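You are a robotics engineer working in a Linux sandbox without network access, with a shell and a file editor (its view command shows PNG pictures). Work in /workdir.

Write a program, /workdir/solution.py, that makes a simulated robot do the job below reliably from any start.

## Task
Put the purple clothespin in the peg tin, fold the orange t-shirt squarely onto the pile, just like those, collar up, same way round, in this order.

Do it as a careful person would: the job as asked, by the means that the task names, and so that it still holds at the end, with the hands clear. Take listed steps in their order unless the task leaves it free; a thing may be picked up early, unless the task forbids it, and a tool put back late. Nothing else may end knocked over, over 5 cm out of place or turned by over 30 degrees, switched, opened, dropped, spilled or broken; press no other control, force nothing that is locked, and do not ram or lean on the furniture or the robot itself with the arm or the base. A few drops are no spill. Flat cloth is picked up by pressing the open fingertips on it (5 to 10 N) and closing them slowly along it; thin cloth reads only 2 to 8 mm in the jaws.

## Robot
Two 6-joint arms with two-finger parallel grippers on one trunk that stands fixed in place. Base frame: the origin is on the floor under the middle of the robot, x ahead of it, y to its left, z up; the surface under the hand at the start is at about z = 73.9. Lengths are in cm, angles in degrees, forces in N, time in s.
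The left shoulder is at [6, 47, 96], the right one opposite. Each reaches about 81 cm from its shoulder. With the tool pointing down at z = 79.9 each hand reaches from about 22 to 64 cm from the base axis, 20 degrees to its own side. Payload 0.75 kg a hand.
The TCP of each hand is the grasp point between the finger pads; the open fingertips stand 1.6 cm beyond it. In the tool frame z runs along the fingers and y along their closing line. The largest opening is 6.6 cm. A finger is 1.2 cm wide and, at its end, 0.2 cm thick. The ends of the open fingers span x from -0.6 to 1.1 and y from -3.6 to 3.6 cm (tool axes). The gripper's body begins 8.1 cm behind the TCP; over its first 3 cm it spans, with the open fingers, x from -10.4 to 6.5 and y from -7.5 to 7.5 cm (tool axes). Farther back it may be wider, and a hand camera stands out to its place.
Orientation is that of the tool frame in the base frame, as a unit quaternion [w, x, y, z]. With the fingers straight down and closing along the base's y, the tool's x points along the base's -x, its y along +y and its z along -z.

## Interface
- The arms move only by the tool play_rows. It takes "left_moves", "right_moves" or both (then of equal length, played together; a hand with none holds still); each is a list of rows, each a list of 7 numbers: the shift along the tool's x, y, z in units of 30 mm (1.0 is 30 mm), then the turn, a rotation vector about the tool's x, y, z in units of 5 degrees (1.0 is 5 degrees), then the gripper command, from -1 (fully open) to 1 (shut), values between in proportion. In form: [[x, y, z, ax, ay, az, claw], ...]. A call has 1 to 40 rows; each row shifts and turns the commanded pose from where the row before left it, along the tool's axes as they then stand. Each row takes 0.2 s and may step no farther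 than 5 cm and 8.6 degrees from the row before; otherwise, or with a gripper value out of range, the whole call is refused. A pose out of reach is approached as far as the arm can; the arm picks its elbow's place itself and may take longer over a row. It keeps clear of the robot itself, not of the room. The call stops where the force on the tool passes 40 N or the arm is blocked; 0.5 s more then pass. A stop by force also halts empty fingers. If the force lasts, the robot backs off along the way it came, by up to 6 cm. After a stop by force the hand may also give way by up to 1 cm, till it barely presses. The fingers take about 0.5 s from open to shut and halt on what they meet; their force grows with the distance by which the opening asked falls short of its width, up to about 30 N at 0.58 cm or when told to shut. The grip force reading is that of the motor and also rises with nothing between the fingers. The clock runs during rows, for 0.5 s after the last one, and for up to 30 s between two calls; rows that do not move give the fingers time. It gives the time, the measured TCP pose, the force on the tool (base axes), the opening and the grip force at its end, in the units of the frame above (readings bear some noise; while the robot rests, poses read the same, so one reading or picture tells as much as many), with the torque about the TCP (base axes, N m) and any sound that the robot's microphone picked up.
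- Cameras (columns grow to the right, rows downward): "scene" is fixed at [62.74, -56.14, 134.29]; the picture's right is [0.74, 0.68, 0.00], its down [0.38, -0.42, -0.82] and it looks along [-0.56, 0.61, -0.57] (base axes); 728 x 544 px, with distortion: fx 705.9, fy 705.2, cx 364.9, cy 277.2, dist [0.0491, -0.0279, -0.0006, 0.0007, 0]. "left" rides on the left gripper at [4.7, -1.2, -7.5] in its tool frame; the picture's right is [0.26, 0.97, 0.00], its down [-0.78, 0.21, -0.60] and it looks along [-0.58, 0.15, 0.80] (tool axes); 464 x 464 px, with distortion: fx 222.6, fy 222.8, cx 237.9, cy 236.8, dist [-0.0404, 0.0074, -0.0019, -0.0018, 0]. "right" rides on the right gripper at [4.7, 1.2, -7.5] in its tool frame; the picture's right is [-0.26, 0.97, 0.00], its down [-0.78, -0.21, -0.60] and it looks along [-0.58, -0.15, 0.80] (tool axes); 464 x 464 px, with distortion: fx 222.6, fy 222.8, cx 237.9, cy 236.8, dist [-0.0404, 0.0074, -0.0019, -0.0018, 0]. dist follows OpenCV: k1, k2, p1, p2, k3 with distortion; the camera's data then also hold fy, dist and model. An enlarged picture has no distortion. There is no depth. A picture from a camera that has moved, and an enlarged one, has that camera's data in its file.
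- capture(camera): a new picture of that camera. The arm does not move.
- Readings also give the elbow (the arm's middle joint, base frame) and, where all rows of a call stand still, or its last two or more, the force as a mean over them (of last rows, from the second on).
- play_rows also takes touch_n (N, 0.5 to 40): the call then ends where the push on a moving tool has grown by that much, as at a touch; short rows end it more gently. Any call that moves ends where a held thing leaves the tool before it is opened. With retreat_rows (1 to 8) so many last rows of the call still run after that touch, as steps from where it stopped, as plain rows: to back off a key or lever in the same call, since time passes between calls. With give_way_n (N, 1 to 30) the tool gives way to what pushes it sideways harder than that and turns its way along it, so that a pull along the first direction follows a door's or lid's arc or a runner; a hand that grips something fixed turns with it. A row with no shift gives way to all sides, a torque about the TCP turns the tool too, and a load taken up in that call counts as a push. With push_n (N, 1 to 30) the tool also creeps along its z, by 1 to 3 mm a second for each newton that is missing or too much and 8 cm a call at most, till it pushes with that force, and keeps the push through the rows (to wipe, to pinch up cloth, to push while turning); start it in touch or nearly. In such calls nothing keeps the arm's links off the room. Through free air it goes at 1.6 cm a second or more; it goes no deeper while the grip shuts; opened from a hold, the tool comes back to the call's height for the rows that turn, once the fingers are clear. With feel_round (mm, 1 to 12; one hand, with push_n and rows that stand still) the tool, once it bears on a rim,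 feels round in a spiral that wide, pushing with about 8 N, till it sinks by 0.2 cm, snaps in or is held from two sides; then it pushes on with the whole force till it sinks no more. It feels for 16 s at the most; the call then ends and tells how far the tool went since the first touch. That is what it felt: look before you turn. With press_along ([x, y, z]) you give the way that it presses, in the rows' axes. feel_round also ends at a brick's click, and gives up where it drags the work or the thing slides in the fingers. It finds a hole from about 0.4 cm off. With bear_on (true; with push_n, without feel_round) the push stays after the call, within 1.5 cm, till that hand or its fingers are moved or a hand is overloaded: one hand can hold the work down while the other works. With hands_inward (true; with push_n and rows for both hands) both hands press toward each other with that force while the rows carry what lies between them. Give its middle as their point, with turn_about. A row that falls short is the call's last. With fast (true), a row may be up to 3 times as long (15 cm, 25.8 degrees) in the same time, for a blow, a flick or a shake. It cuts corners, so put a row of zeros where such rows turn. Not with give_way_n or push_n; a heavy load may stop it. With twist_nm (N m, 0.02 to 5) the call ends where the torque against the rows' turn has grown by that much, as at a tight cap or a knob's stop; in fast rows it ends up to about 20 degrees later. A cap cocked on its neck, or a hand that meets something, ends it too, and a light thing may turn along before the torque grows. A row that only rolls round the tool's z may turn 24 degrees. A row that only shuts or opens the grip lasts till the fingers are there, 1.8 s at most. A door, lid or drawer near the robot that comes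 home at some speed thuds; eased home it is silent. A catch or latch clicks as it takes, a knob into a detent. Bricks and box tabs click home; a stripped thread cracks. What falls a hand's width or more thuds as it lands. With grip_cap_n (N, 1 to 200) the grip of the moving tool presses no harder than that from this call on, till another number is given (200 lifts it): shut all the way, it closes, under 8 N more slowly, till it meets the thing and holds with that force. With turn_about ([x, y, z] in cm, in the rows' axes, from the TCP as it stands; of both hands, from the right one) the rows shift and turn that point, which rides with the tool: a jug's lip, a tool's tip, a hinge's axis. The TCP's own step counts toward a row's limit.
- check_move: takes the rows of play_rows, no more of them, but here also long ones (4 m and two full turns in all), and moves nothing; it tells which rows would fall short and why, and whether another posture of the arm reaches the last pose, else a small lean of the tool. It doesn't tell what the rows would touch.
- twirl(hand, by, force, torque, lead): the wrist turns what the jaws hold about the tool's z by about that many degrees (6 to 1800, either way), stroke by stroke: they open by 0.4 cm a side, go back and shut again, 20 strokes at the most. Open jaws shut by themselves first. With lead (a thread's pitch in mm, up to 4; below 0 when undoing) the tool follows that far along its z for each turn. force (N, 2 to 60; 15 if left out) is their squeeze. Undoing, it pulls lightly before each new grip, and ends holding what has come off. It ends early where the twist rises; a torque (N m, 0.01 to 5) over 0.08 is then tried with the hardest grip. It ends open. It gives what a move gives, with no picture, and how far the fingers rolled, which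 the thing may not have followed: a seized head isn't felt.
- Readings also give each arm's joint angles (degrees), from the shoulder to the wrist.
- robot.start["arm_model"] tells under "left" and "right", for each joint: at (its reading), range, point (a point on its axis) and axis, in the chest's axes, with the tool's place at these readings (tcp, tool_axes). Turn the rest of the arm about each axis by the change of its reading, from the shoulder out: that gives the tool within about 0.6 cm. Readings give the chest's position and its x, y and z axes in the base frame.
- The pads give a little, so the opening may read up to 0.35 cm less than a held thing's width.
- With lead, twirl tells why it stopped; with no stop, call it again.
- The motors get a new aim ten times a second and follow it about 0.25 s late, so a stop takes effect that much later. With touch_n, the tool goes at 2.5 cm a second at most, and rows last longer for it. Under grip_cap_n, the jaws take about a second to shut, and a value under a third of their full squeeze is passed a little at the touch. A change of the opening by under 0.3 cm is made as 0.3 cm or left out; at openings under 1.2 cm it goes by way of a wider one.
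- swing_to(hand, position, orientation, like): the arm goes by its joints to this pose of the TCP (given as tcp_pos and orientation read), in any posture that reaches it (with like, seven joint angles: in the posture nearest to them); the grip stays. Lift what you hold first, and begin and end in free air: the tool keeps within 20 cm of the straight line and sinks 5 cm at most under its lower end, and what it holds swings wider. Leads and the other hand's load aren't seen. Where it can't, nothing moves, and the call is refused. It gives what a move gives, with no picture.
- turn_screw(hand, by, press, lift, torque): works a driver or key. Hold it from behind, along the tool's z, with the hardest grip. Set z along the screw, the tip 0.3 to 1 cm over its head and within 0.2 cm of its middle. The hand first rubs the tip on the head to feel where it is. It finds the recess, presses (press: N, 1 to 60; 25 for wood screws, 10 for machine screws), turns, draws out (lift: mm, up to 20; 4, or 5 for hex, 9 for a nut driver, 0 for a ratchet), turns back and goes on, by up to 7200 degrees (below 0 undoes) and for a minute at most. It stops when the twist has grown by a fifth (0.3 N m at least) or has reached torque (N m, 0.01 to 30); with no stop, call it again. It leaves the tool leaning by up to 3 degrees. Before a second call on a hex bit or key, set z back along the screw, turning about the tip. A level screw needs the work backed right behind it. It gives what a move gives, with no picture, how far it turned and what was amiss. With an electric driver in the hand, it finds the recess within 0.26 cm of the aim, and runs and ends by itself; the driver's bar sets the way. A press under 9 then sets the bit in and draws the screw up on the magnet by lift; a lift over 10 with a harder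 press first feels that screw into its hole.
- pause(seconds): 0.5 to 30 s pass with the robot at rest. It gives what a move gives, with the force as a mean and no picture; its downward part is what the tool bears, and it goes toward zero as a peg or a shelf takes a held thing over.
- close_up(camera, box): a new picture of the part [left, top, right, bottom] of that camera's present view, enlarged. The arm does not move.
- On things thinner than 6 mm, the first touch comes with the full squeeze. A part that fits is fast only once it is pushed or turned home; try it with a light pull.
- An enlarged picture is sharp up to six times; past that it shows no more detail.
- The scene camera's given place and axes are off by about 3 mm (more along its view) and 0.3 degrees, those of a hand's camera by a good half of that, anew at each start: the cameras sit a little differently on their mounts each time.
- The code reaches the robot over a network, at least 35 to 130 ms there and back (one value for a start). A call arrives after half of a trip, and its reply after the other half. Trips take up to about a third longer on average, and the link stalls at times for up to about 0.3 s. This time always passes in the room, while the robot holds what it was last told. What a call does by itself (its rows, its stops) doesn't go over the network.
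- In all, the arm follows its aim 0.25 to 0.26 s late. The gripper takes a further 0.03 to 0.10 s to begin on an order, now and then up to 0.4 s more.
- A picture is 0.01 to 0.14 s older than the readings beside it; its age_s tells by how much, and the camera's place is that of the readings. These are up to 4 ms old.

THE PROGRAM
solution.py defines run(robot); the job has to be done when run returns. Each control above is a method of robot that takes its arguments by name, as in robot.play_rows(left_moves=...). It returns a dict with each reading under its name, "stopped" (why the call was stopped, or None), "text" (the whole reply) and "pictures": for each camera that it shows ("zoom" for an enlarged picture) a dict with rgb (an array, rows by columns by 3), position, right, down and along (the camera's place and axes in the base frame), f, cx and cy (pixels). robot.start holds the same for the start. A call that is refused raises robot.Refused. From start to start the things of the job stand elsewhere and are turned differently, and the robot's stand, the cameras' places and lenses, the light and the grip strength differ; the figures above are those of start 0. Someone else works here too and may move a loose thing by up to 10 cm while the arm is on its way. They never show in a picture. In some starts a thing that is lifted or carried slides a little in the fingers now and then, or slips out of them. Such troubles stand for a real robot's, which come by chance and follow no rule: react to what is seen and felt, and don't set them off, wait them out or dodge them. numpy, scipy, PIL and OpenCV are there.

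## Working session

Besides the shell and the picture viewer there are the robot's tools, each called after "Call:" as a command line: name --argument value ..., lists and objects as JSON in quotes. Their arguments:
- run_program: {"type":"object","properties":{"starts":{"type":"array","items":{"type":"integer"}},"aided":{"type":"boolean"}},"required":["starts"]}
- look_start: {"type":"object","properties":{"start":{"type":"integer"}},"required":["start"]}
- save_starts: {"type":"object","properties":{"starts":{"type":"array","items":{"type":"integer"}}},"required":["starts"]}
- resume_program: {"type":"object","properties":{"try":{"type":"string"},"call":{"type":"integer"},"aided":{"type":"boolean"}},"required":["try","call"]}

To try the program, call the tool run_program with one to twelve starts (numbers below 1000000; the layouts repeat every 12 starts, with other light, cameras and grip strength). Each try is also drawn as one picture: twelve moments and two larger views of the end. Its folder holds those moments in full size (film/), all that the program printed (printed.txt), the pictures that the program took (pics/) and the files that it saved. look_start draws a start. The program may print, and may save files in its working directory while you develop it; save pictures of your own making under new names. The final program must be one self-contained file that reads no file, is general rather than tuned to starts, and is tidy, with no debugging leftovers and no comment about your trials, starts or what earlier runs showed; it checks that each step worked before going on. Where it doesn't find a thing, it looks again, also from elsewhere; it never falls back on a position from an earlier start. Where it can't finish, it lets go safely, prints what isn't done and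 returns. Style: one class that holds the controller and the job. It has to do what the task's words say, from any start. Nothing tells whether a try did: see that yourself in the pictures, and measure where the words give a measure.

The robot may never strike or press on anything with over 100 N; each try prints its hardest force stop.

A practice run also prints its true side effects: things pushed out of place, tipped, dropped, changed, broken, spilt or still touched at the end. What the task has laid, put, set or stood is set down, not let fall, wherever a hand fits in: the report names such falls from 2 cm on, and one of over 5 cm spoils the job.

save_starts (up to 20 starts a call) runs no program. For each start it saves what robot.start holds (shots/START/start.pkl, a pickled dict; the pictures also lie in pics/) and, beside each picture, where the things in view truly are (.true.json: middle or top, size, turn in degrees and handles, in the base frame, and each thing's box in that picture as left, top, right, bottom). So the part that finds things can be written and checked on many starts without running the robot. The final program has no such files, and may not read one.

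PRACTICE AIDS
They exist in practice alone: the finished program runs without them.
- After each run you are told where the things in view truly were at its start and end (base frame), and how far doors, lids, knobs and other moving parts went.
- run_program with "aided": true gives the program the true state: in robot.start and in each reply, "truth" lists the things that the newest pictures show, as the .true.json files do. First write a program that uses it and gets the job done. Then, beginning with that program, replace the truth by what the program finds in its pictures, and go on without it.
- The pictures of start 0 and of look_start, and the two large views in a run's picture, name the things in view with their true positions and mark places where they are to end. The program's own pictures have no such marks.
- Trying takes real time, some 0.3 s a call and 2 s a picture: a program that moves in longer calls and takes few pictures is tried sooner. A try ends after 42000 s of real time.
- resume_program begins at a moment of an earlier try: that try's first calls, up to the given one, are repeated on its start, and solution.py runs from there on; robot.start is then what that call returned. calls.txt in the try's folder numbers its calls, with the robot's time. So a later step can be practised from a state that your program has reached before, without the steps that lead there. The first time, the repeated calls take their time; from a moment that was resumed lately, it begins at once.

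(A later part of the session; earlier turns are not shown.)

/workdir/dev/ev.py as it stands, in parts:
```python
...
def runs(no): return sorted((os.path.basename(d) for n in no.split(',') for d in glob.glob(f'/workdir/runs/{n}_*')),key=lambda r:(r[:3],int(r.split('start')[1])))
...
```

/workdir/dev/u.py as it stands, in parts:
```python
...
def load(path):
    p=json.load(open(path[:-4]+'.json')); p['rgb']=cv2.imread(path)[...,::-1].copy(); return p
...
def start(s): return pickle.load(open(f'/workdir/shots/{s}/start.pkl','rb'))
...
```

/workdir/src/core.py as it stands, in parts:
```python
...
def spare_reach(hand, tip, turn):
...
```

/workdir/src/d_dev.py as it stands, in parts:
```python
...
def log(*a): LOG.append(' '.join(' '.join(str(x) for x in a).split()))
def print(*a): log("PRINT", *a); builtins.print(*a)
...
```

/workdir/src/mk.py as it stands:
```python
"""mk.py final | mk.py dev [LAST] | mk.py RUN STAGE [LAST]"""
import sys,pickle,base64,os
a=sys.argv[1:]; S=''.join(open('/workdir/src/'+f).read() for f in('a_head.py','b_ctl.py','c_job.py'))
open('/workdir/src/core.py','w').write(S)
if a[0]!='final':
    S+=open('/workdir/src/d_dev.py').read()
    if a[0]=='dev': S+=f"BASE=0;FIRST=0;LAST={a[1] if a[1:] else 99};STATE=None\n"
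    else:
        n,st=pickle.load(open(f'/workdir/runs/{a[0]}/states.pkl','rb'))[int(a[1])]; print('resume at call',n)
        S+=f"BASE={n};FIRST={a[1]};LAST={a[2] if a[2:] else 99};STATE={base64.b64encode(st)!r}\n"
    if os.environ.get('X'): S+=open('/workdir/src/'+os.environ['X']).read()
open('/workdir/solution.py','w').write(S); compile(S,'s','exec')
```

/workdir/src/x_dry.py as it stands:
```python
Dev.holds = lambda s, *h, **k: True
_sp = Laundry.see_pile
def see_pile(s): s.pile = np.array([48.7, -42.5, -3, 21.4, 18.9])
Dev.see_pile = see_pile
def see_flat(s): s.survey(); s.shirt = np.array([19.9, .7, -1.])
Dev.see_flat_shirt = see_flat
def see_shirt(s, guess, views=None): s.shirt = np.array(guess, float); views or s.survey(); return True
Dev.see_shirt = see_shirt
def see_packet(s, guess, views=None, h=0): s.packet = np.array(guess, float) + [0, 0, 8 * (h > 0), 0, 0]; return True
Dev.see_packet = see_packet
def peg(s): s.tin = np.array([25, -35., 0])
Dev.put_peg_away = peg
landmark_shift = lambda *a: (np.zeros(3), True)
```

```bash
cd /workdir && cat src/a_head.py src/d_dev.py
```

```text
"""Put the purple clothespin in the peg tin, then fold the orange t-shirt onto the pile.

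Lengths are in cm and angles in degrees. A hand's place is that of its fingertips. A flat
thing's pose is (x, y, yaw); in its own axes u runs towards the collar and v to the left.
"""
import cv2
import numpy as np
from scipy.optimize import least_squares
from scipy.spatial.transform import Rotation

SIDE = {"left": 1, "right": -1}
HAND = {1: "left", -1: "right"}
SHOULDER = {hand: np.array([6., 47. * side, 96.]) for hand, side in SIDE.items()}
DOWN = Rotation.from_matrix(np.diag([-1., 1., -1.]))
UP = np.array([0., 0., 1.])
LEVEL = np.array([1., 1., 0.])
TIP = 1.6                                   # from the TCP to the fingertips
OPEN = 6.6
UPPER_ARM, FOREARM, WRIST = 30.6, 29.9, 21.6
FLAT_SIDE = [(0, 16.65), (26.5, 16.65), (24.9, 20.3), (34.4, 25.5), (40.8, 14)]
COLLAR = [(43.8, 6.6), (45, 5.3), (43.5, 0), (45, -5.3), (43.8, -6.6)]
NECK = 43.5                                 # from the hem to the back of the collar
PILE_LENGTH, PILE_WIDTH, PILE_HEIGHT = 21.4, 18.9, 4.1
PACKET_EDGE = np.array([.8, 1.8])           # heights at which a folded shirt's outline shows
CORNERS = np.array([(-1, 1), (1, 1), (1, -1), (-1, -1)])
TIN_RADIUS, TIN_HEIGHT = 5.15, 4.


# ---------------------------------------------------------------- geometry

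def heading(angle):
    return np.array([np.cos(np.radians(angle)), np.sin(np.radians(angle)), 0.])


def angle_of(vector):
    return np.degrees(np.arctan2(vector[1], vector[0]))


def wrapped(angle, period=360.):
    return (angle + period / 2) % period - period / 2


def placed(pose, points):
    """Points (u, v) of a flat thing in the base frame, at height 0."""
    axes = np.array([heading(pose[2]), heading(pose[2] + 90)])
    return np.asarray(points, float) @ axes + [pose[0], pose[1], 0.]


def pose_of(points):
    """The middle of the points and the heading of their long axis."""
    middle = points.mean(0)
    return np.r_[middle[:2], angle_of(np.linalg.svd(points - middle, full_matrices=False)[2][0])]


def shirt_outline(shape):
    """shape: the hem's pose, then a side and its half widths at hem and shoulder per fold."""
    sides = {1: FLAT_SIDE, -1: FLAT_SIDE}
    for side, at_hem, at_shoulder in np.reshape(shape[3:], (-1, 3)):
        sides[round(side)] = [(0, at_hem), (46.3 - .38 * at_shoulder, at_shoulder)]
    return placed(shape, sides[1] + COLLAR + [(u, -v) for u, v in sides[-1][::-1]])


def packet_outline(shape):
    """shape: the pose of a folded shirt's middle, its length up to the neck, and its width."""
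    end, edge = shape[3] / 2, shape[4] / 2
    collar = [(u - NECK + end, v) for u, v in COLLAR]
    return placed(shape, [(-end, edge), (end - .7, edge), *collar, (end - .7, -edge), (-end, -edge)])


def skewed_outline(shape):
    """shape: a folded shirt's corners, from the fold's left end round by the collar."""
    corners = np.c_[np.reshape(shape, (4, 2)), np.zeros(4)]
    top = *(corners[1, :2] + corners[2, :2]) / 2, angle_of(corners[1] - corners[2]) - 90
    return np.vstack([corners[:2], placed(top, np.subtract(COLLAR, (NECK - .7, 0))), corners[2:]])


def tin_outline(middle):
    return np.array([[*middle, 0.] + TIN_RADIUS * heading(a) for a in range(0, 360, 20)])


def outside(points, outline):
    """Level distance of the points from an outline, negative within it."""
    a = outline[:, :2]
    edge = np.roll(a, -1, 0) - a
    d = points[:, None, :2] - a
    along = np.clip((d * edge).sum(-1) / (edge * edge).sum(-1), 0, 1)
    distance = np.linalg.norm(d - along[..., None] * edge, axis=-1).min(1)
    spans = (d[..., 1] >= 0) != (d[..., 1] >= edge[:, 1])
    before = (d[..., 0] * edge[:, 1] < d[..., 1] * edge[:, 0]) == (edge[:, 1] > 0)
    return np.where((spans & before).sum(1) % 2, -distance, distance)


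def curve(start, start_heading, end, end_heading, count):
    """Points and headings along a smooth curve between two level poses."""
    t = np.linspace(0, 1, count + 1)[1:, None]
    chord = end - start
    a, b = (np.linalg.norm(chord) * heading(h) for h in (start_heading, end_heading))
    c2, c3 = 3 * chord - 2 * a - b, a + b - 2 * chord
    return start + a * t + c2 * t**2 + c3 * t**3, angle_of((a + 2 * c2 * t + 3 * c3 * t**2).T)


def leaned(turn, lean, toward):
    """The orientation with its fingers swung by lean toward that heading."""
    return Rotation.from_rotvec(np.radians(lean) * heading(toward - 90)) * turn


def tool(yaw=0., lean=0., toward=0.):
    """Fingers down, the camera looking along yaw and the jaws closing across it."""
    return leaned(Rotation.from_euler("z", yaw, degrees=True) * DOWN, lean, toward)


def azimuth(hand, tip):
    return angle_of(tip - SHOULDER[hand])


def spare_reach(hand, tip, turn):
    wrist = tip - WRIST * turn.apply(UP) - SHOULDER[hand]
    out, up = np.hypot(wrist[0], wrist[1]), wrist[2]
    lowest = np.radians(10.)
    if np.arctan2(up, out) > lowest:
        return UPPER_ARM + FOREARM - np.hypot(out, up)
    return FOREARM - np.hypot(max(out - UPPER_ARM * np.cos(lowest), 0), up - UPPER_ARM * np.sin(lowest))


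def reaching(hand, tip, turn, spare=.6, toward=None):
    """The orientation, leaned no more than the arm needs to get there."""
    toward = azimuth(hand, tip) if toward is None else toward
    for lean in np.arange(0, 50, .5):
        result = leaned(turn, lean, toward)
        if spare_reach(hand, tip, result) >= spare:
            break
    return result


def base_lean(tip):
    """How far the fingers must point back for the gripper to clear the robot's base."""
    return np.clip((27. - tip[0]) * 5, 0, 28)


# ---------------------------------------------------------------- pictures

def lens(picture):
    matrix = np.array([[picture["f"], 0, picture["cx"]],
                       [0, picture.get("fy", picture["f"]), picture["cy"]], [0, 0, 1.]])
    return matrix, np.array(picture.get("dist", np.zeros(5)), float)


def axes_of(picture):
    return np.array([picture["right"], picture["down"], picture["along"]], float)


def sample(picture, image, points):
    """What the image shows at a grid of points; 0 where they are out of view."""
    local = (points - picture["position"]) @ axes_of(picture).T
    x, y = (local[..., i] / np.maximum(local[..., 2], 1e-3) for i in (0, 1))
    matrix, (k1, k2, p1, p2, k3) = lens(picture)
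    r = np.minimum(x * x + y * y, 3)
    gain = 1 + k1 * r + k2 * r**2 + k3 * r**3
    column = matrix[0, 0] * (x * gain + 2 * p1 * x * y + p2 * (r + 2 * x * x)) + matrix[0, 2]
    row = matrix[1, 1] * (y * gain + p1 * (r + 2 * y * y) + 2 * p2 * x * y) + matrix[1, 2]
    column, row = (np.where(r < 3, c, -9).astype(np.float32) for c in (column, row))
    return cv2.remap(image, column, row, cv2.INTER_LINEAR)


def table_grid(height, step):
    x, y = np.mgrid[18:78:step, -72:72:step]
    return np.dstack([x, y, np.full_like(x, height)])


def morphed(mask, operation, size):
    return cv2.morphologyEx(mask.astype(np.uint8), operation, np.ones((size, size), np.uint8))


def colour_masks(picture):
    """The picture's pixels sorted by their tint against that of the table."""
    logs = np.log(cv2.GaussianBlur(picture["rgb"].astype(np.float32), (0, 0), .8) + 6)
    seen = sample(picture, logs, table_grid(74., .5)).reshape(-1, 3)
    seen = seen[seen.min(1) > 1]
    if not len(seen):
        seen = logs.reshape(-1, 3)
    pale = seen.min(1)
    logs -= np.median(seen[pale > np.percentile(pale, 95) - .25], 0)
    red, blue, light = logs[..., 0] - logs[..., 1], logs[..., 2] - logs[..., 1], logs.max(-1)
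    strong = red[(red > .33) & (light > -.5)]
    orange = red > .68 * (np.median(strong) if len(strong) > 200 else .45)
    teal = blue > .25 * red + .07
    masks = {"shirt": (orange & (blue < 0) & (light > -1.1)) | ((blue < -.5) & (light > -.15)),
             "peg": (blue > .2) & (red > .03) & (light > -1.) | (blue > .34) & (red > .08),
             "tin": (red < -.13) & ~teal,
             "pile": (red < -.28) & teal,
             "dark": morphed((light < -.8) & (abs(red) < .17), cv2.MORPH_OPEN, 5),
             "plain": morphed((light > -.8) & (abs(red) < .15) & (abs(blue) < .2), cv2.MORPH_OPEN, 3)}
    return {name: mask.astype(np.uint8) for name, mask in masks.items()}


def patches(view, thing, height, least, most):
    """The thing's colour patches of that area in cm², largest first, as points at that height."""
    step = .2
    grid = table_grid(height, step)
    mask = sample(view, view[thing] * 255, grid) > 127
    count, labels = cv2.connectedComponents(morphed(mask, cv2.MORPH_DILATE, 13))
    found = [grid[mask & (labels == i)] for i in range(1, count)]
    return sorted((p for p in found if least <= len(p) * step**2 <= most), key=len, reverse=True)


def border_rays(view, thing):
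    """Rays through the thing's border, leaving out where an arm or the frame cuts it."""
    contours, _ = cv2.findContours(morphed(view[thing], cv2.MORPH_OPEN, 3),
                                   cv2.RETR_EXTERNAL, cv2.CHAIN_APPROX_NONE)
    ground = view["plain"] | view["pile"] if thing == "shirt" else view["plain"]
    free = morphed(ground, cv2.MORPH_DILATE, 9) > morphed(view["dark"], cv2.MORPH_DILATE, 9)
    free[:3] = free[-3:] = free[:, :3] = free[:, -3:] = False
    pixels = [p for c in contours if len(c) > 50 for p in c[:, 0] if free[p[1], p[0]]]
    if not pixels:
        return np.zeros((0, 3))
    flat = cv2.undistortPoints(np.array(pixels, float)[:, None], *lens(view))[:, 0]
    rays = np.c_[flat, np.ones(len(flat))] @ axes_of(view)
    return rays[rays[:, 2] < -.2]


def hits(eye, rays, height):
    return eye + rays * ((height - eye[2]) / rays[:, 2:])


def fit(views, thing, outline, guess, spread, heights, window=13., least_x=0.):
    """Fit outline(shape) to the thing's border, allowing each camera its own small error.

    Gives the shape, each camera's angular error, the share of the outline that was seen,
    and the share of the border that lies well outside the outline.
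    """
    guess, size = np.array(guess, float), len(guess)
    borders = []
    for view in views:
        rays = border_rays(view, thing)
        points = hits(view["position"], rays, np.mean(heights))
        near = (abs(outside(points, outline(guess))) < window) & (points[:, 0] > least_x)
        _, spaced = np.unique(np.round(points[near, :2] / .8), axis=0, return_index=True)
        borders.append(rays[near][spaced])

    def seen(x):
        layers = [[] for _ in heights]
        for view, rays, error in zip(views, borders, x[size:].reshape(-1, 6)):
            turn = Rotation.from_rotvec(np.radians(error[:3])).as_matrix()
            eye = view["pivot"] + turn @ (view["position"] - view["pivot"]) + error[3:]
            for layer, height in zip(layers, heights):
                layer.append(hits(eye, rays @ turn.T, height))
        points = np.array([np.vstack(layer) for layer in layers])
        misses = np.array([outside(layer, outline(x[:size])) for layer in points])
        return points[misses.argmin(0), np.arange(points.shape[1])], misses.min(0)

    def residuals(x, scale):
        misses = seen(x)[1]
        return np.r_[np.sign(misses) * scale * np.sqrt(np.log1p((misses / scale)**2)) / .6, (x - prior) / doubt]

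    x = prior = np.r_[guess, np.zeros(6 * len(views))]
    doubt = np.concatenate([spread] + [np.repeat(view["doubt"], 3) for view in views])
    for scale in (4., .6):
        x = least_squares(residuals, x, args=(scale,), x_scale=doubt, max_nfev=20).x
    points, misses = seen(x)
    if len(points) < 8:
        return guess, np.zeros((len(views), 3)), 0., 0.
    corners = outline(x[:size])
    rim = np.vstack([np.linspace(a, b, int(np.linalg.norm(b - a)) + 1, endpoint=False)
                     for a, b in zip(corners, np.roll(corners, -1, 0))])
    covered = np.linalg.norm((rim[rim[:, 0] > least_x, None] - points)[..., :2], axis=-1).min(1) < 1.3
    return x[:size], x[size:].reshape(-1, 6)[:, :3], covered.mean(), (misses > 2.5).mean()


def landmark_shift(picture, outline, at, search, window=3.2, step=.1):
    """How far the cloth's outline round a landmark lies from its expected place, and whether it matches."""
    n, k = int((window + search) / step), int(window / step)
    a, b = np.mgrid[-n:n + 1, -n:n + 1] * step
    image = sample(picture, picture["rgb"], at + np.dstack([a, b, 0 * a]))
    logs, light = np.log(image.astype(np.float32) + 6), image.max(-1)
    redness = cv2.GaussianBlur(logs[..., 0] - .7 * logs[..., 1] - .3 * logs[..., 2], (0, 0), 1)
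    lit = light >= .5 * np.percentile(light, 90)
    low, high = np.percentile(redness[lit], [8, 92])
    cloth = (redness > low + max(.17, .45 * (high - low))) & (light > 45)
    label = np.where(cloth, 1., -1. * morphed(lit | cloth, cv2.MORPH_ERODE, 5)).astype(np.float32)
    disc = np.hypot(a, b)[n - k:n + k + 1, n - k:n + k + 1] <= window
    known = cv2.matchTemplate(abs(label), disc.astype(np.float32), cv2.TM_CCORR)
    scores = []
    for yaw in (0, -5, 5, -10, 10):
        corners = Rotation.from_euler("z", yaw, degrees=True).apply(outline - at)[:, 1::-1] / step + k
        inside = cv2.fillPoly(np.zeros(disc.shape, np.uint8), [np.round(corners * 16).astype(np.int32)], 1, shift=4)
        match = cv2.matchTemplate(label, ((inside * 2. - 1) * disc).astype(np.float32), cv2.TM_CCORR)
        scores.append((match - .85 * known) / disc.sum() - .001 * abs(yaw))
    best, i, j = np.unravel_index(np.argmax(scores - .003 * (a * a + b * b)[k:-k, k:-k]), np.shape(scores))
    shown = cloth[i:i + 2 * k + 1, j:j + 2 * k + 1][disc].mean()
    return np.array([i - n + k, j - n + k, 0]) * step, scores[best][i, j] > .03 and shown > .04



# ---- development wrapper
import pickle, sys, time, base64, builtins, traceback
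np.set_printoptions(suppress=True, precision=1, linewidth=250)
LOG = []; RAW = []
def log(*a): LOG.append(' '.join(' '.join(str(x) for x in a).split()))
def print(*a): log("PRINT", *a); builtins.print(*a)
_fit, _lm = fit, landmark_shift
def slim(v): return {k: (cv2.imencode(".jpg", v[k], [1, 97, cv2.IMWRITE_JPEG_SAMPLING_FACTOR, 0x111111])[1] if k == "rgb" else v[k]) for k in v if k not in ("shirt", "peg", "tin", "pile", "dark", "plain")}
def fit(views, thing, outline, guess, *a, **kw):
    r = _fit(views, thing, outline, guess, *a, **kw); log("FIT", thing, r[0], f"cov {r[2]:.2f} out {r[3]:.2f}", "guess", np.array(guess, float)[:3])
    RAW.append(("fit", dict(views=[slim(v) for v in views], thing=thing, outline=outline.__name__, guess=guess, args=a, kw=kw, res=r))); return r
def landmark_shift(p, outline, at, *a):
    r = _lm(p, outline, at, *a); log("LM", r[0][:2], "" if r[1] else "NOMATCH"); RAW.append(("lm", dict(p=slim(p), outline=outline, at=at, args=a, res=r))); return r
class Spy:
    def __init__(s, robot): s.r = robot; s.start = robot.start; s.Refused = robot.Refused; s.n = BASE; s.job = None; s.t0 = time.time(); s.seen = {}
    def __getattr__(s, name):
        def call(**k):
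            f = sys._getframe(1); names = []
            while f and f.f_code.co_name != "work": names.append(f.f_code.co_name); f = f.f_back
            names = [n for n in names if n not in ("play", "move", "<listcomp>", "<genexpr>", "go", "view", "picture")]
            r = getattr(s.r, name)(**k); s.n += 1; RAW.append((s.n, {a: b for a, b in r.items() if a != 'pictures'} | ({'pic': slim(r['pictures'][k['camera']])} if name == 'capture' else {})))
            t = f"{s.n} {'<'.join(names[:2])} {k.get('camera', '')} t={r.get('time_s', '')} {r.get('stopped') or ''}"
            if name == "play_rows":
                s.job.reading = r
                for h in SIDE:
                    if h + "_moves" in k:
                        p, R = s.job.pose(h); t += f" | {h[0]} {p} d={p - s.job.ends[h]} l={np.degrees(np.arccos(min(1, -R.apply(UP)[2]))):.0f} F={np.round(r[h + '_force']).astype(int)} g={r[h + '_finger_gap']}/{r[h + '_grasp_force']:.0f}"
                t += "".join(" !! " + x[:5] + x[51:130] for x in r["text"].split("\n") if "out of reach" in x)
                t += " ".join(x for x in r["text"].split("\n") if "sound" in x.lower() or "heard" in x)
            log(t)
            for x in r.get("truth", []):
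                if x["name"] == "orange t-shirt": d = f"mid {x['centre']} own {np.array(x['own_corners'])} neck {x['neck']} top {x['top_z']} Q {np.array(x['corners'])}"
                elif "centre" in x and "yaw" in x: d = f"{x['centre']} {x['yaw']}"
                else: continue
                key = x["name"] + (str(x["foot_top_z"][1] - x["foot_top_z"][0] > 2.25) if "folded" in x["name"] else "")
                if s.seen.get(key) != d: s.seen[key] = d; log("TRUE", x["name"], d)
            return r
        return call
class Dev(Laundry):
    def play(self, paths, **o):
        self.ends = {h: p[-1][0] for h, p in paths.items()}
        return super().play(paths, **o)
    def steps(self):
        def wrap(i, f):
            def go():
                STATES[i] = (self.robot.n, pickle.dumps({k: v for k, v in self.__dict__.items() if k not in ("robot", "ends")} | {"reading": {k: v for k, v in self.reading.items() if k not in ("pictures", "truth", "arm_model")}, "aim": {h: (a[0], a[1].as_quat()) for h, a in self.aim.items()}}))
                log("STAGE", i, f.__name__, "call", self.robot.n, "table", round(self.table, 2), "squint", *self.squint.values(), f"w={time.time() - self.robot.t0:.0f}"); f()
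            return go
        return [(n, wrap(i, f)) for i, (n, f) in enumerate(super().steps())][FIRST:LAST + 1]
STATES = {}
def run(robot):
    spy = Spy(robot); state = STATE and pickle.loads(base64.b64decode(STATE))
    if state: spy.start = state["reading"]
    job = spy.job = Dev(spy)
    if state: job.__dict__.update(state); job.aim = {h: (a[0], Rotation.from_quat(a[1])) for h, a in job.aim.items()}
    try: job.work()
    except Exception: print(traceback.format_exc()[-600:])
    finally:
        open("log.txt", "w").write("\n".join(LOG) + "\n"); pickle.dump(RAW, open("raw.pkl", "wb")); pickle.dump(STATES, open("states.pkl", "wb"))
```

```bash
cd /workdir && sed -i 's/^def see_flat(s): s.survey(); s.shirt = np.array(\[19.9, .7, -1.\])/def see_flat(s): s.survey(); s.shirt = np.array([19.9, .7, -1.]); s.squint = {h: np.zeros(3) for h in SIDE}/' src/x_dry.py && X=x_dry.py python3 src/mk.py dev && time python3 dev/fake.py 7 && tail -5 /tmp/log.txt && cat dev/ps.py dev/lg.sh && ls runs | tail -30
```

```text
Stopped because the t-shirt does not lie folded on the pile. Not done: making it smooth and square there
104 look_down<see_corners right t=
105 look_down<see_corners t=0.0 | r [ 45.7 -42.4 98.1] d=[ 0. -0.1 0.2] l=12 F=[0 0 0] g=6.6/0
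106 look_down<see_corners right t=
FIT shirt [ 41.5 -20.1 60.1 -30.9 57.7 -52.4 37. -51.4] cov 0.10 out 0.18 guess [ 38. -32.5 58.7]
PRINT Stopped because the t-shirt does not lie folded on the pile. Not done: making it smooth and square there
from ev import *
for r in runs(sys.argv[1]):
    L=open(f'/workdir/runs/{r}/log.txt').read().split('\n'); o=r[9:]; prev=''
    for l in L:
        if l.startswith('STAGE'): o+=' |'+l.split()[1]
        elif l.startswith('PRINT'): o+=' '+l[:80]
        elif l[:1].isdigit() and 'g=' in l:
            name=l.split()[1].split('<')[0]; g=[(float(a),int(b)) for a,b in re.findall(r'g=([\d.]+)/(-?\d+)',l)]
            if name in('pinch','scoop','pick_peg') and min(g)[0]<1.5 and prev!=name+'c': o+=' '+','.join(f'{a:.2f}'[1 if a<1 else 0:]+(f'/{b}' if b<20 else '') for a,b in g); name+='c'
            if name=='slide' and prev=='press': o+=' S'
            if 'stopped' in l: o+=f' STOP{l.split()[0]}({name} '+l.split('stopped')[1][:52]+')'
            if '!!' in l: o+=f' !!{l.split()[0]}{name}'
            prev=name
    print(o)
#!/bin/bash
# lg.sh RUN FROMSTAGE TOSTAGE [T]
awk -v a=$2 -v b=$3 '/^STAGE/{s=$2} s>=a&&s<=b' /workdir/runs/$1/log.txt | grep -v " t=$" | { if [ -z "$4" ]; then grep -v "^TRUE"; else sed 's/ Q \[.*//'; fi; } | sed 's/\[ /[/g; s/\. / /g; s/\.\]/]/g; s/-0 /0 /g; s/<[a-z_]*//' | cut -c1-230
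048_start270009
049_start270009
050_start270009
051_start1206
051_start15608
051_start2405
051_start2411
051_start270009
051_start360000
051_start371005
051_start39610
051_start48002
051_start593007
051_start61204
051_start940015
052_start940015
053_start940015
054_start360000
055_start123457
055_start18189
055_start240007
055_start333329
055_start480010
055_start55503
055_start654320
055_start700008
055_start77778
055_start812342
055_start900004
055_start999995
real	0m1.376s
user	0m1.400s
sys	0m0.130s
```

```bash
cd /workdir && awk '/STAGE 3/,/STAGE 4/' runs/055_start18189/log.txt | cut -c1-230 | head -90
```

```text
STAGE 3 fold_in_half call 154 table 73.65 squint [ 0.5 -1.6 1.4] [-0.3 2.5 -3.7] w=973
155 pinch<lay_collar_over t=173.1 | l [60.9 8.7 77.5] d=[-0.2 -0.1 0.6] l=33 F=[-4 2 2] g=6.0/0 | r [61.3 -6.7 77.7] d=[ 0.3 -0. 0.7] l=32 F=[-5 -3 2] g=6.0/0
156 look<pinch left t=
LM [0.7 0.1]
157 look<pinch right t=
LM [0.4 0. ]
158 pinch<lay_collar_over t=174.5 | l [61.4 8.4 75.7] d=[-0.4 -0.5 0.2] l=33 F=[-4 2 1] g=3.99/0 | r [61.5 -6.6 75.6] d=[0.1 0.1 0.2] l=32 F=[-5 -2 2] g=3.99/0
159 settle<pinch t=175.3 | l [61.6 8.6 75.7] d=[-0.6 -0.8 0.2] l=33 F=[-5 3 1] g=3.99/0
160 settle<pinch t=176.1 | l [61.9 8.9 75.8] d=[-0.4 -0.8 0.3] l=33 F=[-5 2 1] g=3.99/0
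161 press<pinch t=177.6 | l [61.8 8.9 74.3] d=[-0.5 -0.7 -1.3] l=33 F=[-4 2 1] g=3.99/0 | r [61.7 -6.5 74.9] d=[ 0.4 0.2 -0.5] l=33 F=[-5 -2 2] g=3.99/0
TRUE orange t-shirt mid [43.3, 1.1, 74.2] own [[20.3 -0.3 75.2] [21.7 6.6 75.9] [54.8 -4.7 74.8] [54.7 6.3 74.7]] neck [63.2, 0.5, 73.6] top 76.9 Q [[62. -8.3 74.3] [63. 9.7 74. ] [20.8 8.1 73.8] [19.7 -6.1 73.6]]
162 press<pinch t=178.8 | l [61.9 8.9 73.7] d=[-0.2 -0.5 0.1] l=33 F=[-6 4 4] g=3.99/0 | r [61.9 -6.4 75. ] d=[0.7 0.2 0.7] l=33 F=[-7 -4 3] g=3.99/0
TRUE orange t-shirt mid [43.3, 1.1, 74.2] own [[20.3 -0.3 75.2] [21.7 6.6 75.9] [54.8 -4.8 74.8] [54.8 6.3 74.7]] neck [63.2, 0.5, 73.6] top 76.9 Q [[62. -8.3 74.3] [62.9 9.7 74. ] [20.8 8.1 73.8] [19.7 -6.1 73.6]]
163 look<pinch left t=
LM [0.1 0. ]
164 look<pinch right t=
LM [-0.2 -0.4]
165 pinch<lay_collar_over t=182.6 | l [62.3 8.6 73.7] d=[ 0.2 -0.8 0.6] l=34 F=[-2 1 7] g=0.3/33 | r [62.3 -5.8 75.4] d=[1.1 0.8 1. ] l=35 F=[-8 -5 5] g=0.0/26
TRUE orange t-shirt mid [44.6, 1.7, 74.1] own [[21.5 -0.2 75.2] [23.1 5.6 76.8] [56.5 -3.9 74.8] [56.1 7.1 74.5]] neck [64.3, 1.1, 73.6] top 76.8 Q [[62.8 -7.8 74.1] [66.2 6.5 73.6] [21.8 8.1 74.1] [21. -6.1 73.6]]
166 pinch<lay_collar_over t=183.9 | l [61.6 8.6 73.9] d=[-0.6 -0. -2.2] l=32 F=[-2 1 -1] g=0.3/33 | r [62.9 -5.3 77.9] d=[0.6 0.6 0.1] l=36 F=[-13 -8 4] g=0.0/26
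TRUE orange t-shirt mid [44.5, 1.7, 74.1] own [[21.5 -0.2 75.2] [23.1 5.7 76.7] [56.5 -3.9 74.9] [55.9 7.1 74.5]] neck [64.2, 1.4, 73.6] top 76.8 Q [[62.9 -7.6 74.2] [65.7 6.9 73.7] [21.8 8.1 74.1] [21. -6.1 73.6]]
167 pinch<lay_collar_over t=185.3 | r [60.7 -6.2 75.5] d=[ 0.2 0.4 -2.6] l=33 F=[-1 -1 1] g=5.97/0
168 look<pinch right t=
LM [1. 0.5]
169 pinch<lay_collar_over t=186.7 | r [61.5 -5.6 76.1] d=[-0. 0.5 -0.4] l=33 F=[-7 -4 1] g=4.48/0
170 settle<pinch t=187.4 | r [61.3 -5.7 75.6] d=[-0.2 0.8 -0.9] l=33 F=[3 2 0] g=4.48/0
171 settle<pinch t=188.2 | r [61.5 -6.2 75.4] d=[-0.2 0.7 -0.8] l=33 F=[-1 -1 0] g=4.48/0
172 press<pinch t=189.8 | r [61.9 -5.9 75.7] d=[ 0.2 0.9 -0.3] l=34 F=[-3 -2 3] g=4.48/0
173 look<pinch right t=
LM [-0.1 0.1]
174 pinch<lay_collar_over t=191.6 | r [62.2 -5.8 76.1] d=[0.5 1.1 1. ] l=34 F=[-7 -4 2] g=0.0/26
TRUE orange t-shirt mid [44.5, 1.7, 74.1] own [[21.5 -0.3 75.2] [23.1 5.7 76.7] [56.5 -3.9 74.8] [55.9 7.1 74.5]] neck [64.2, 1.3, 73.6] top 76.8 Q [[63.5 -6.8 73.8] [65.6 6.9 73.6] [21.8 8.1 74.1] [21. -6.1 73.6]]
175 pinch<lay_collar_over t=193.0 | r [62.5 -5.3 78.1] d=[ 0.3 0.5 -0.4] l=35 F=[-10 -6 2] g=0.0/26
176 pinch<lay_collar_over t=194.3 | r [61.1 -5.1 77.4] d=[ 0.2 0.4 -1.3] l=33 F=[1 1 0] g=6.04/0
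177 look<pinch right t=
LM [0. 0.2]
178 pinch<lay_collar_over t=195.3 | r [60.9 -5.2 76.1] d=[-0. 0.2 -1.2] l=32 F=[-4 -4 1] g=5.05/0
179 press<pinch t=196.9 | r [61.3 -4.9 75.8] d=[ 0.4 0.5 -0.8] l=33 F=[-7 -4 3] g=5.05/0
180 press<pinch t=198.1 | r [61.5 -4.8 76.1] d=[0.6 0.5 0.8] l=34 F=[-10 -6 3] g=5.05/0
181 look<pinch right t=
LM [0. 0.1]
182 pinch<lay_collar_over t=199.5 | r [61.5 -4.7 76.1] d=[0.6 0.6 0.6] l=34 F=[-10 -7 4] g=0.0/24
183 pinch<lay_collar_over t=200.9 | r [62. -4.3 78.8] d=[0.5 0.5 0.3] l=34 F=[-10 -6 2] g=0.0/24
184 let_go<pinch t=203.1 | l [62.7 9. 77.5] d=[-1. -0.6 -1. ] l=34 F=[ 0 0 -2] g=2.51/0 | r [62.3 -5.3 79.4] d=[-0.5 0.5 -3.1] l=34 F=[-2 -2 -1] g=2.51/0
TRUE orange t-shirt mid [44.5, 1.7, 74.1] own [[21.5 -0.2 75.2] [23.1 5.7 76.7] [56.5 -3.9 74.8] [56. 7.1 74.5]] neck [64.3, 1.2, 73.6] top 76.8 Q [[63.5 -6.9 73.8] [63.5 9.4 74.4] [21.8 8.1 74.1] [21. -6.1 73.6]]
185 rise<survey t=204.1 | l [62.8 9. 82.1] d=[-0.9 -0.6 -0.6] l=34 F=[ 0 0 -1] g=2.51/0 | r [62.3 -5.4 81.1] d=[-0.6 0.4 -1.5] l=33 F=[ 0 0 -2] g=2.51/0
186 survey<fold_in_half t=209.0 | l [36.9 18.6 99.7] d=[-0.1 -0.4 1.1] l=0 F=[ 2 -2 0] g=6.57/0 | r [ 37.1 -18.4 100. ] d=[0.1 0.6 1.4] l=0 F=[3 3 1] g=6.57/0
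187 survey<fold_in_half left t=
188 survey<fold_in_half right t=
189 survey<fold_in_half scene t=
FIT shirt [19.9 2.6 -1.3 -1. 8.1 8.6 1. 6.5 9.5] cov 1.00 out 0.00 guess [19.3 1.6 -1.1]
190 pinch<lay_collar_over t=214.6 | l [61.5 9.4 77.7] d=[-0.2 -0.3 0.7] l=33 F=[-3 3 0] g=6.0/0 | r [61.8 -5.4 77.3] d=[0.1 0.2 0.4] l=36 F=[-3 -1 0] g=5.97/0
191 look<pinch left t=
LM [ 0.6 -0.2]
192 look<pinch right t=
LM [ 0.9 -0.2]
193 pinch<lay_collar_over t=216.0 | l [62.1 9.2 75.6] d=[-0.2 -0.4 0.2] l=33 F=[-5 2 2] g=3.99/0 | r [62.2 -5.1 75.6] d=[-0.3 0.7 0.2] l=37 F=[-5 -3 2] g=3.99/0
194 settle<pinch t=216.8 | l [62.1 9.2 75.6] d=[-0.4 -0.7 0.2] l=33 F=[-2 0 1] g=3.99/0 | r [62.8 -5.8 75.7] d=[-0. 0.7 0.3] l=38 F=[0 0 0] g=3.99/0
195 settle<pinch t=217.6 | l [62. 9.2 75.6] d=[-0.6 -1.1 0.2] l=33 F=[-3 0 1] g=3.99/0
196 press<pinch t=219.2 | l [62. 9.2 74.3] d=[-0.6 -1. -1.2] l=33 F=[-3 1 2] g=3.99/0 | r [63.1 -5.7 75.5] d=[ 0.2 0.8 -0. ] l=38 F=[-6 -3 2] g=3.99/0
TRUE orange t-shirt mid [44.5, 1.7, 74.1] own [[21.5 -0.2 75.2] [23.1 5.7 76.7] [56.5 -3.9 74.8] [56. 7.1 74.5]] neck [64.3, 1.2, 73.6] top 76.8 Q [[63.5 -6.9 73.8] [63.5 9.4 74.3] [21.8 8.1 74.1] [21. -6.1 73.6]]
197 press<pinch t=220.3 | l [62.1 9.2 73.7] d=[-0.3 -0.9 0.2] l=33 F=[-2 0 2] g=3.99/0 | r [63.3 -5.6 75.7] d=[0.5 0.8 0.8] l=39 F=[-10 -5 4] g=3.99/0
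198 press<pinch t=221.5 | l [62.1 9.2 73.7] d=[-0.2 -0.9 0.7] l=33 F=[-9 6 8] g=3.95/0
TRUE orange t-shirt mid [44.5, 1.7, 74.1] own [[21.5 -0.2 75.2] [23.1 5.7 76.7] [56.5 -3.9 74.8] [56. 7.1 74.5]] neck [64.3, 1.2, 73.6] top 76.8 Q [[63.5 -6.9 73.8] [63.5 9.5 74.3] [21.8 8.1 74.1] [21. -6.1 73.6]]
199 look<pinch left t=
LM [ 0.1 -0.1]
200 look<pinch right t=
LM [-0.4 -0.6]
201 pinch<lay_collar_over t=222.4 | r [62.2 -6. 74.6] d=[ 0.1 0.4 -2.7] l=36 F=[ 6 3 -2] g=3.99/0
202 settle<pinch t=223.3 | r [61.8 -6.2 74.5] d=[-0.3 0.5 -0.6] l=36 F=[ 6 3 -2] g=3.99/0
TRUE orange t-shirt mid [44.5, 1.7, 74.1] own [[21.5 -0.3 75.2] [23.1 5.7 76.7] [56.5 -3.9 74.8] [56. 7.1 74.5]] neck [64.3, 1.2, 73.6] top 76.8 Q [[63.4 -6.9 73.8] [63.5 9.5 74.3] [21.8 8.1 74.1] [21. -6.1 73.6]]
203 settle<pinch t=224.1 | r [61.8 -6.1 74.8] d=[-0.7 0.8 -0.3] l=36 F=[-3 -2 0] g=3.99/0
TRUE orange t-shirt mid [44.5, 1.7, 74.1] own [[21.5 -0.2 75.2] [23.1 5.7 76.7] [56.5 -3.9 74.9] [56. 7.1 74.5]] neck [64.3, 1.2, 73.6] top 76.8 Q [[63.4 -6.9 73.8] [63.5 9.5 74.3] [21.8 8.1 74.1] [21. -6.1 73.6]]
204 press<pinch t=225.6 | r [62.1 -6.1 74.5] d=[-0.4 0.9 -0.6] l=36 F=[-5 -3 2] g=3.99/0
TRUE orange t-shirt mid [44.5, 1.7, 74.1] own [[21.5 -0.2 75.2] [23.1 5.7 76.7] [56.5 -3.9 74.8] [56. 7.1 74.5]] neck [64.3, 1.2, 73.6] top 76.8 Q [[63.4 -6.9 73.7] [63.5 9.5 74.3] [21.8 8.1 74.1] [21. -6.1 73.6]]
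205 press<pinch t=226.8 | r [62.4 -6. 74.5] d=[-0.1 0.9 0.6] l=37 F=[-9 -5 6] g=3.95/0
TRUE orange t-shirt mid [44.5, 1.7, 74.1] own [[21.5 -0.2 75.2] [23.1 5.7 76.7] [56.5 -3.9 74.8] [56. 7.1 74.5]] neck [64.3, 1.2, 73.6] top 76.8 Q [[62.9 -7.5 74.3] [63.5 9.5 74.3] [21.8 8.1 74.1] [21. -6.1 73.6]]
206 look<pinch right t=
LM [0.2 0.3]
207 pinch<lay_collar_over t=232.6 | l [62.4 9.2 73.7] d=[ 0.1 -1. 0.6] l=34 F=[-2 1 7] g=0.34/34 | r [63.1 -5.6 75.1] d=[0.7 1.3 1.2] l=39 F=[-7 -4 5] g=0.27/33 !! rightrm can: row 2 (row 2: joint 2 at its end (1 is at the shoulde
TRUE orange t-shirt mid [46.2, 2.0, 74.1] own [[23.1 0.4 75.2] [24.7 4.3 76.7] [58.9 -3.3 74.7] [57.6 7.3 74.5]] neck [65.7, 2.2, 73.6] top 76.7 Q [[67. -3.2 74.1] [66.9 7.7 74.1] [23.4 8.4 74.2] [22.6 -5.7 73.8]]
208 pinch<lay_collar_over t=234.1 | l [61.8 9.1 73.9] d=[-0.6 -0. -2.2] l=32 F=[ 2 0 -1] g=0.34/33 | r [63.5 -4.3 78.2] d=[0.4 1.3 0.7] l=40 F=[-12 -7 4] g=0.27/33
TRUE orange t-shirt mid [46.5, 2.0, 74.3] own [[23.5 0.1 75.2] [25.1 4. 76.7] [59.3 -2.8 75.9] [57.7 7.4 74.5]] neck [65.9, 2.9, 73.7] top 78.4 Q [[67.1 -1.7 76.7] [66.4 8.5 74.4] [23.7 8. 74.2] [23.1 -6.1 73.7]]
209 lay_collar_over<fold_in_half t=236.3 | l [68.1 7.7 86.5] d=[-0.5 -0.8 0.8] l=43 F=[-5 3 0] g=0.34/33 | r [67.6 -4.7 82.4] d=[-0.8 0.9 -4.1] l=46 F=[-3 -2 0] g=0.23/34
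TRUE orange t-shirt mid [54.7, 3.8, 76.6] own [[32.3 3. 75.2] [34.1 5.1 76.2] [65.7 -2.6 78.7] [64.7 7.2 82. ]] neck [71.9, 1.1, 83.8] top 88.5 Q [[71.1 -4.3 83.8] [72.3 5.5 87.4] [32.7 11.3 74.2] [31.7 -2.8 73.7]]
210 carry<lay_collar_over t=240.3 | l [38. 9. 82.8] d=[-0.2 -0.3 -0.1] l=33 F=[ 3 -3 -1] g=0.34/32 | r [37.7 -4.1 83.9] d=[-0.1 0.8 0.1] l=33 F=[ 3 2 -1] g=0.23/33
TRUE orange t-shirt mid [42.9, 3.7, 76.2] own [[31.9 3.2 75.2] [33.7 6.5 76.5] [39.8 -1.7 74.7] [39.9 7.7 78.1]] neck [34.5, 2.7, 82.0] top 84.7 Q [[51.7 -5.1 74.7] [51.9 12.2 75.5] [32.6 11.6 74. ] [31.1 -2.5 73.6]]
211 lay_collar_over<fold_in_half left t=
LM [2. 2.8]
212 lay_collar_over<fold_in_half right t=
```

```bash
cd /workdir/dev && cat ev.py && cat > x36.py <<'EOF'
from ev import *
import pickle
sys.path.insert(0,'/workdir/src')
import core
from scipy.spatial.transform import Rotation
st=pickle.load(open('/workdir/shots/0/start.pkl','rb'))
print([ (j['range']) for j in st['arm_model']['right']['joints']] if 'joints' in st['arm_model']['right'] else st['arm_model']['right'])
for r in runs('055')+runs('051'):
    raw=pickle.load(open(f'/workdir/runs/{r}/raw.pkl','rb'))
    L={int(l.split()[0]):l for l in open(f'/workdir/runs/{r}/log.txt') if l[:1].isdigit()}
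    o=r+' '
    for n,x in raw:
        if isinstance(n,int) and 'left_joint angles' in x and 'pinch<lay_collar' in L[n] and min(x['left_finger_gap'],x['right_finger_gap'])<1 and 'press' in L[n-3]+L[n-2]:
            for h in ('left','right'):
                w,a,b,c=x[h+'_orientation']; R=Rotation.from_quat([a,b,c,w]); tip=np.array(x[h+'_tcp_pos'])+1.6*R.apply([0,0,1])
                o+=f" {h[0]} j2={x[h+'_joint angles'][1]} sp={core.spare_reach(h,tip,R):.1f} F={np.round(x[h+'_force']).astype(int)} g={x[h+'_finger_gap']}"
            o+='\n     '
    print(o.rstrip())
EOF
python3 x36.py
```

```text
"""ev.py RUNNO : final views + truth in the pile's frame"""
import sys; sys.path[:0]=['/workdir/dev','/workdir/src']
from fv import *
import glob,os,re
np.set_printoptions(suppress=True,precision=1,linewidth=200)
def runs(no): return sorted((os.path.basename(d) for n in no.split(',') for d in glob.glob(f'/workdir/runs/{n}_*')),key=lambda r:(r[:3],int(r.split('start')[1])))
def tr(v,name):
    c=[t for t in v.get('truth',[]) if t['name'].startswith(name) and 'centre' in t]
    return max(c,key=lambda t:t['centre'][2]) if c else None
def loc(P,pile):
    th=pile['yaw']+90; d=np.array(P,float)-pile['centre']
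    return np.stack([d@core.heading(th),d@core.heading(th+90),np.array(P)[...,2]-pile['foot_top_z'][1]],-1)
def aligned(v,pose,z,px=400,half=17):
    a,b=np.mgrid[half:-half:px*1j,half:-half:px*1j]
    X=core.placed(pose,np.dstack([a,b]))+[0,0,z]
    return core.sample(v,v['rgb'],X)
if __name__=='__main__':
    T=[]
    for r in runs(sys.argv[1]):
        W=raw(r); R=[v for k,v in W if isinstance(k,int)]; F=[f for k,f in W if k=='fit']
        s=[tr(v,'orange') for v in R if tr(v,'orange')]; p=[tr(v,'folded') for v in R if tr(v,'folded')]
        if s and p:
            s=s[-1];p=p[-1]; Q=loc(s['corners'],p); Q=Q[np.argsort(np.arctan2(Q[:,1],Q[:,0]))]
            print(r[4:],'mid',loc(s['centre'],p),'neck',loc(s['neck'],p)[:2],'top',round(s['top_z']-p['foot_top_z'][1],1),'Q',*Q[:,:2])
        im=aligned(dec(F[-1]['views'][-1]),F[-1]['guess'],np.mean(F[-1]['args'][1])); cv2.putText(im,r,(3,14),0,.5,(0,0,255)); T.append(im)
    sheet(T,4)
{'at': [54.41, 28.14, 0.0, 64.47, 0.0, 88.94, 53.97], 'range': [[-175.0, 175.0], [-104.0, 70.0], [0.0, 0.0], [2.0, 178.0], [-175.0, 175.0], [-105.0, 126.0], [-175.0, 175.0]], 'point': [[6.0, -47.0, -4.81], [6.0, -47.0, 0.0], [6.0, -47.0, 0.0], [17.29, -31.22, 23.64], [28.92, -14.98, 22.73], [34.73, -6.85, 22.28], [34.57, -7.08, 11.81]], 'axis': [[0.0, 0.0, 1.0], [-0.8132, 0.582, 0.0], [0.0, 0.0, 0.0], [-0.8132, 0.582, 0.0], [0.5814, 0.8123, -0.0455], [-0.8132, 0.582, 0.0], [-0.0158, -0.022, -0.9996]], 'slides': [False, False, False, False, False, False, False], 'tcp': [34.43, -7.29, 2.31], 'tool_axes': [[-0.9999, -0.0067, 0.0151], [-0.0071, 0.9997, -0.0219], [-0.015, -0.022, -0.9996]]}
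055_start18189  l j2=67.4 sp=0.3 F=[-2  1  7] g=0.3 r j2=68.1 sp=0.1 F=[-8 -5  5] g=0.0
      l j2=67.4 sp=0.3 F=[ 0  0 -1] g=0.3 r j2=68.0 sp=0.1 F=[-7 -4  2] g=0.0
      l j2=67.4 sp=0.3 F=[0 1 0] g=0.3 r j2=67.9 sp=0.1 F=[-10  -6   2] g=0.0
      l j2=67.4 sp=0.3 F=[ 0  1 -1] g=0.3 r j2=68.0 sp=0.1 F=[-10  -7   4] g=0.0
      l j2=67.4 sp=0.3 F=[ 0  0 -1] g=0.3 r j2=67.8 sp=0.1 F=[-10  -6   2] g=0.0
      l j2=67.1 sp=0.4 F=[-2  1  7] g=0.34 r j2=68.4 sp=0.0 F=[-7 -4  5] g=0.27
      l j2=67.1 sp=0.4 F=[ 2  0 -1] g=0.34 r j2=68.0 sp=0.1 F=[-12  -7   4] g=0.27
055_start55503  l j2=70.0 sp=-0.4 F=[-5  2  7] g=0.28 r j2=65.5 sp=0.8 F=[-4 -3  8] g=0.23
055_start77778  l j2=67.5 sp=0.3 F=[0 0 5] g=0.28 r j2=70.2 sp=-0.4 F=[2 1 7] g=0.31
055_start123457  l j2=65.4 sp=0.8 F=[-3  2  8] g=0.3 r j2=69.1 sp=-0.1 F=[-5 -3  6] g=0.22
055_start240007  l j2=67.1 sp=0.3 F=[1 0 6] g=0.2 r j2=68.2 sp=0.0 F=[-3 -1  7] g=0.34
055_start333329  l j2=67.4 sp=0.3 F=[-4  3  6] g=0.31 r j2=65.8 sp=0.8 F=[-4 -2  6] g=0.31
055_start480010  l j2=68.3 sp=0.0 F=[-5  2  7] g=0.26 r j2=69.8 sp=-0.4 F=[0 0 6] g=0.21
055_start654320
055_start700008  l j2=67.1 sp=0.4 F=[-3  3  7] g=0.22 r j2=66.5 sp=0.5 F=[-5 -3  6] g=0.27
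055_start812342  l j2=64.7 sp=1.0 F=[-2  1  6] g=0.28 r j2=69.4 sp=-0.2 F=[-2 -1  4] g=0.25
055_start900004  l j2=66.6 sp=0.5 F=[-1  1  5] g=0.28 r j2=69.6 sp=-0.3 F=[-1 -1  4] g=0.27
055_start999995  l j2=70.0 sp=-0.4 F=[1 0 6] g=0.26 r j2=66.5 sp=0.6 F=[-4 -3  7] g=0.35
051_start1206  l j2=62.6 sp=1.8 F=[-3  2  6] g=0.31 r j2=67.4 sp=0.3 F=[-4 -2  6] g=0.28
051_start2405  l j2=67.7 sp=0.2 F=[-3  2  6] g=0.22 r j2=68.5 sp=-0.0 F=[-2 -1  5] g=0.0
      l j2=67.8 sp=0.2 F=[-3  2  1] g=0.22 r j2=68.1 sp=0.1 F=[ 1  1 -2] g=0.0
      l j2=67.8 sp=0.2 F=[-2  2  0] g=0.22 r j2=70.2 sp=-0.5 F=[3 1 7] g=0.48
      l j2=67.8 sp=0.2 F=[-4  2  0] g=0.22 r j2=68.7 sp=-0.1 F=[ 6  3 -2] g=0.42
051_start2411  l j2=68.7 sp=-0.0 F=[-5  3  7] g=0.23 r j2=61.8 sp=2.2 F=[-5 -2  7] g=0.3
051_start15608  l j2=66.0 sp=0.6 F=[ 2 -1  9] g=0.27 r j2=69.0 sp=-0.1 F=[-3 -2  6] g=0.32
051_start39610  l j2=67.2 sp=0.3 F=[-1  1  7] g=0.28 r j2=68.6 sp=-0.0 F=[-4  0  6] g=0.28
051_start48002  l j2=65.3 sp=0.9 F=[-5  2  8] g=0.29 r j2=67.7 sp=0.2 F=[-5 -3  7] g=0.36
051_start61204  l j2=67.7 sp=0.2 F=[-2  1  6] g=0.18 r j2=62.5 sp=1.8 F=[-3 -2  7] g=0.27
051_start270009  l j2=65.7 sp=0.8 F=[-1  0  4] g=0.27 r j2=68.3 sp=0.1 F=[-5 -2  6] g=0.25
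      l j2=65.7 sp=0.7 F=[0 0 0] g=0.27 r j2=67.8 sp=0.2 F=[ 2  1 -2] g=0.24
051_start360000
051_start371005  l j2=69.4 sp=-0.2 F=[-4  2  7] g=0.33 r j2=69.0 sp=-0.1 F=[-4 -2  8] g=0.22
051_start593007  l j2=67.1 sp=0.4 F=[-4  2  5] g=0.3 r j2=68.8 sp=-0.1 F=[ 0 -1  6] g=0.24
051_start940015  l j2=60.9 sp=2.4 F=[0 0 6] g=0.18 r j2=69.7 sp=-0.3 F=[-4 -2  7] g=0.32
```

```bash
cd /workdir/dev && cat > x37.py <<'EOF'
from ev import *
import pickle,collections
D=collections.defaultdict(dict)
for r in runs(sys.argv[1]):
    raw_=pickle.load(open(f'/workdir/runs/{r}/raw.pkl','rb'))
    L={};s=0
    for l in open(f'/workdir/runs/{r}/log.txt'):
        if l.startswith('STAGE'): s=l.split()[1]
        if l[:1].isdigit(): L[int(l.split()[0])]=(s,l.split()[1],l)
    for n,x in raw_:
        if isinstance(n,int) and 'left_joint angles' in x:
            for h in ('left','right'):
                if f'| {h[0]} ' in L[n][2]:
                    k=(L[n][0],L[n][1],h[0]); D[k][r]=max(D[k].get(r,-99),x[h+'_joint angles'][1])
for k in sorted(D):
    v=np.array(list(D[k].values()))
    if v.max()>65.5: print(*k,len(v),'median %.1f'%np.median(v),'top',np.sort(v)[::-1][:6])
EOF
python3 x37.py 051,055
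```

```text
1 carry<lay_side_over l 23 median 63.3 top [65.7 65.2 64.7 64.4 64.1 63.7]
1 let_go<lay_side_over r 23 median 66.8 top [67.8 67.7 67.6 67.4 67.3 67.3]
1 pinch<lay_side_over l 24 median 68.0 top [69.9 69.8 69.5 69.1 69.  68.8]
1 pinch<lay_side_over r 24 median 58.2 top [70.4 63.5 63.  62.6 62.5 62.1]
1 press<pinch l 23 median 67.7 top [69.8 69.5 69.3 68.5 68.4 68.2]
1 press<pinch r 23 median 57.5 top [66.6 62.3 62.1 61.  60.9 60.7]
1 rise<survey r 24 median 63.8 top [66.7 66.4 66.2 66.1 65.5 65.4]
1 settle<lay_side_over l 23 median 63.8 top [65.7 65.5 64.8 64.5 64.5 64.3]
1 settle<pinch l 11 median 66.0 top [68.1 67.5 67.  66.6 66.1 66. ]
2 let_go<lay_side_over l 22 median 66.5 top [68.2 67.8 67.8 67.6 67.5 67. ]
2 pinch<lay_side_over r 22 median 64.5 top [68.2 67.9 67.9 67.3 65.9 65.1]
2 press<pinch r 22 median 64.5 top [68.2 67.6 66.7 66.2 65.3 65.1]
2 rise<survey l 22 median 62.4 top [66.4 65.7 63.8 63.7 63.4 63.2]
2 settle<pinch r 13 median 62.8 top [66.2 65.9 65.3 63.7 63.3 63.1]
3 lay_collar_over<fold_in_half l 22 median 63.0 top [67.  66.7 65.6 65.2 64.4 64.2]
3 lay_collar_over<fold_in_half r 22 median 63.5 top [67.4 66.7 66.6 65.1 64.3 64.2]
3 let_go<pinch r 1 median 67.7 top [67.7]
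3 pinch<lay_collar_over l 22 median 67.4 top [70.  70.  69.8 68.9 68.7 68.3]
3 pinch<lay_collar_over r 22 median 68.5 top [70.2 70.2 69.8 69.7 69.7 69.5]
3 press<pinch l 22 median 66.8 top [69.8 69.5 69.2 68.2 68.2 67.2]
3 press<pinch r 22 median 68.2 top [70.4 70.3 69.5 69.3 69.1 69. ]
3 rise<survey r 22 median 18.1 top [66.9 21.1 19.7 19.6 19.6 19.5]
3 settle<pinch l 17 median 64.7 top [67.6 67.4 67.1 65.9 65.7 65.6]
3 settle<pinch r 17 median 66.6 top [67.9 67.8 67.4 67.  67.  66.9]
4 pinch<tow_round l 21 median 65.5 top [69.1 67.3 67.  66.5 66.5 66.3]
4 press<pinch l 21 median 65.0 top [66.2 66.2 66.1 65.8 65.8 65.7]
4 settle<pinch l 15 median 64.0 top [66.8 65.5 64.8 64.7 64.4 64.4]
5 look_down<stack_packet r 21 median 62.7 top [67.7 67.2 66.2 65.7 63.9 63.9]
5 press<scoop r 21 median 55.9 top [68.1 58.2 57.6 57.5 57.1 56.9]
5 scoop<stack_packet r 21 median 62.7 top [68.4 64.8 64.2 63.9 63.6 63.5]
```

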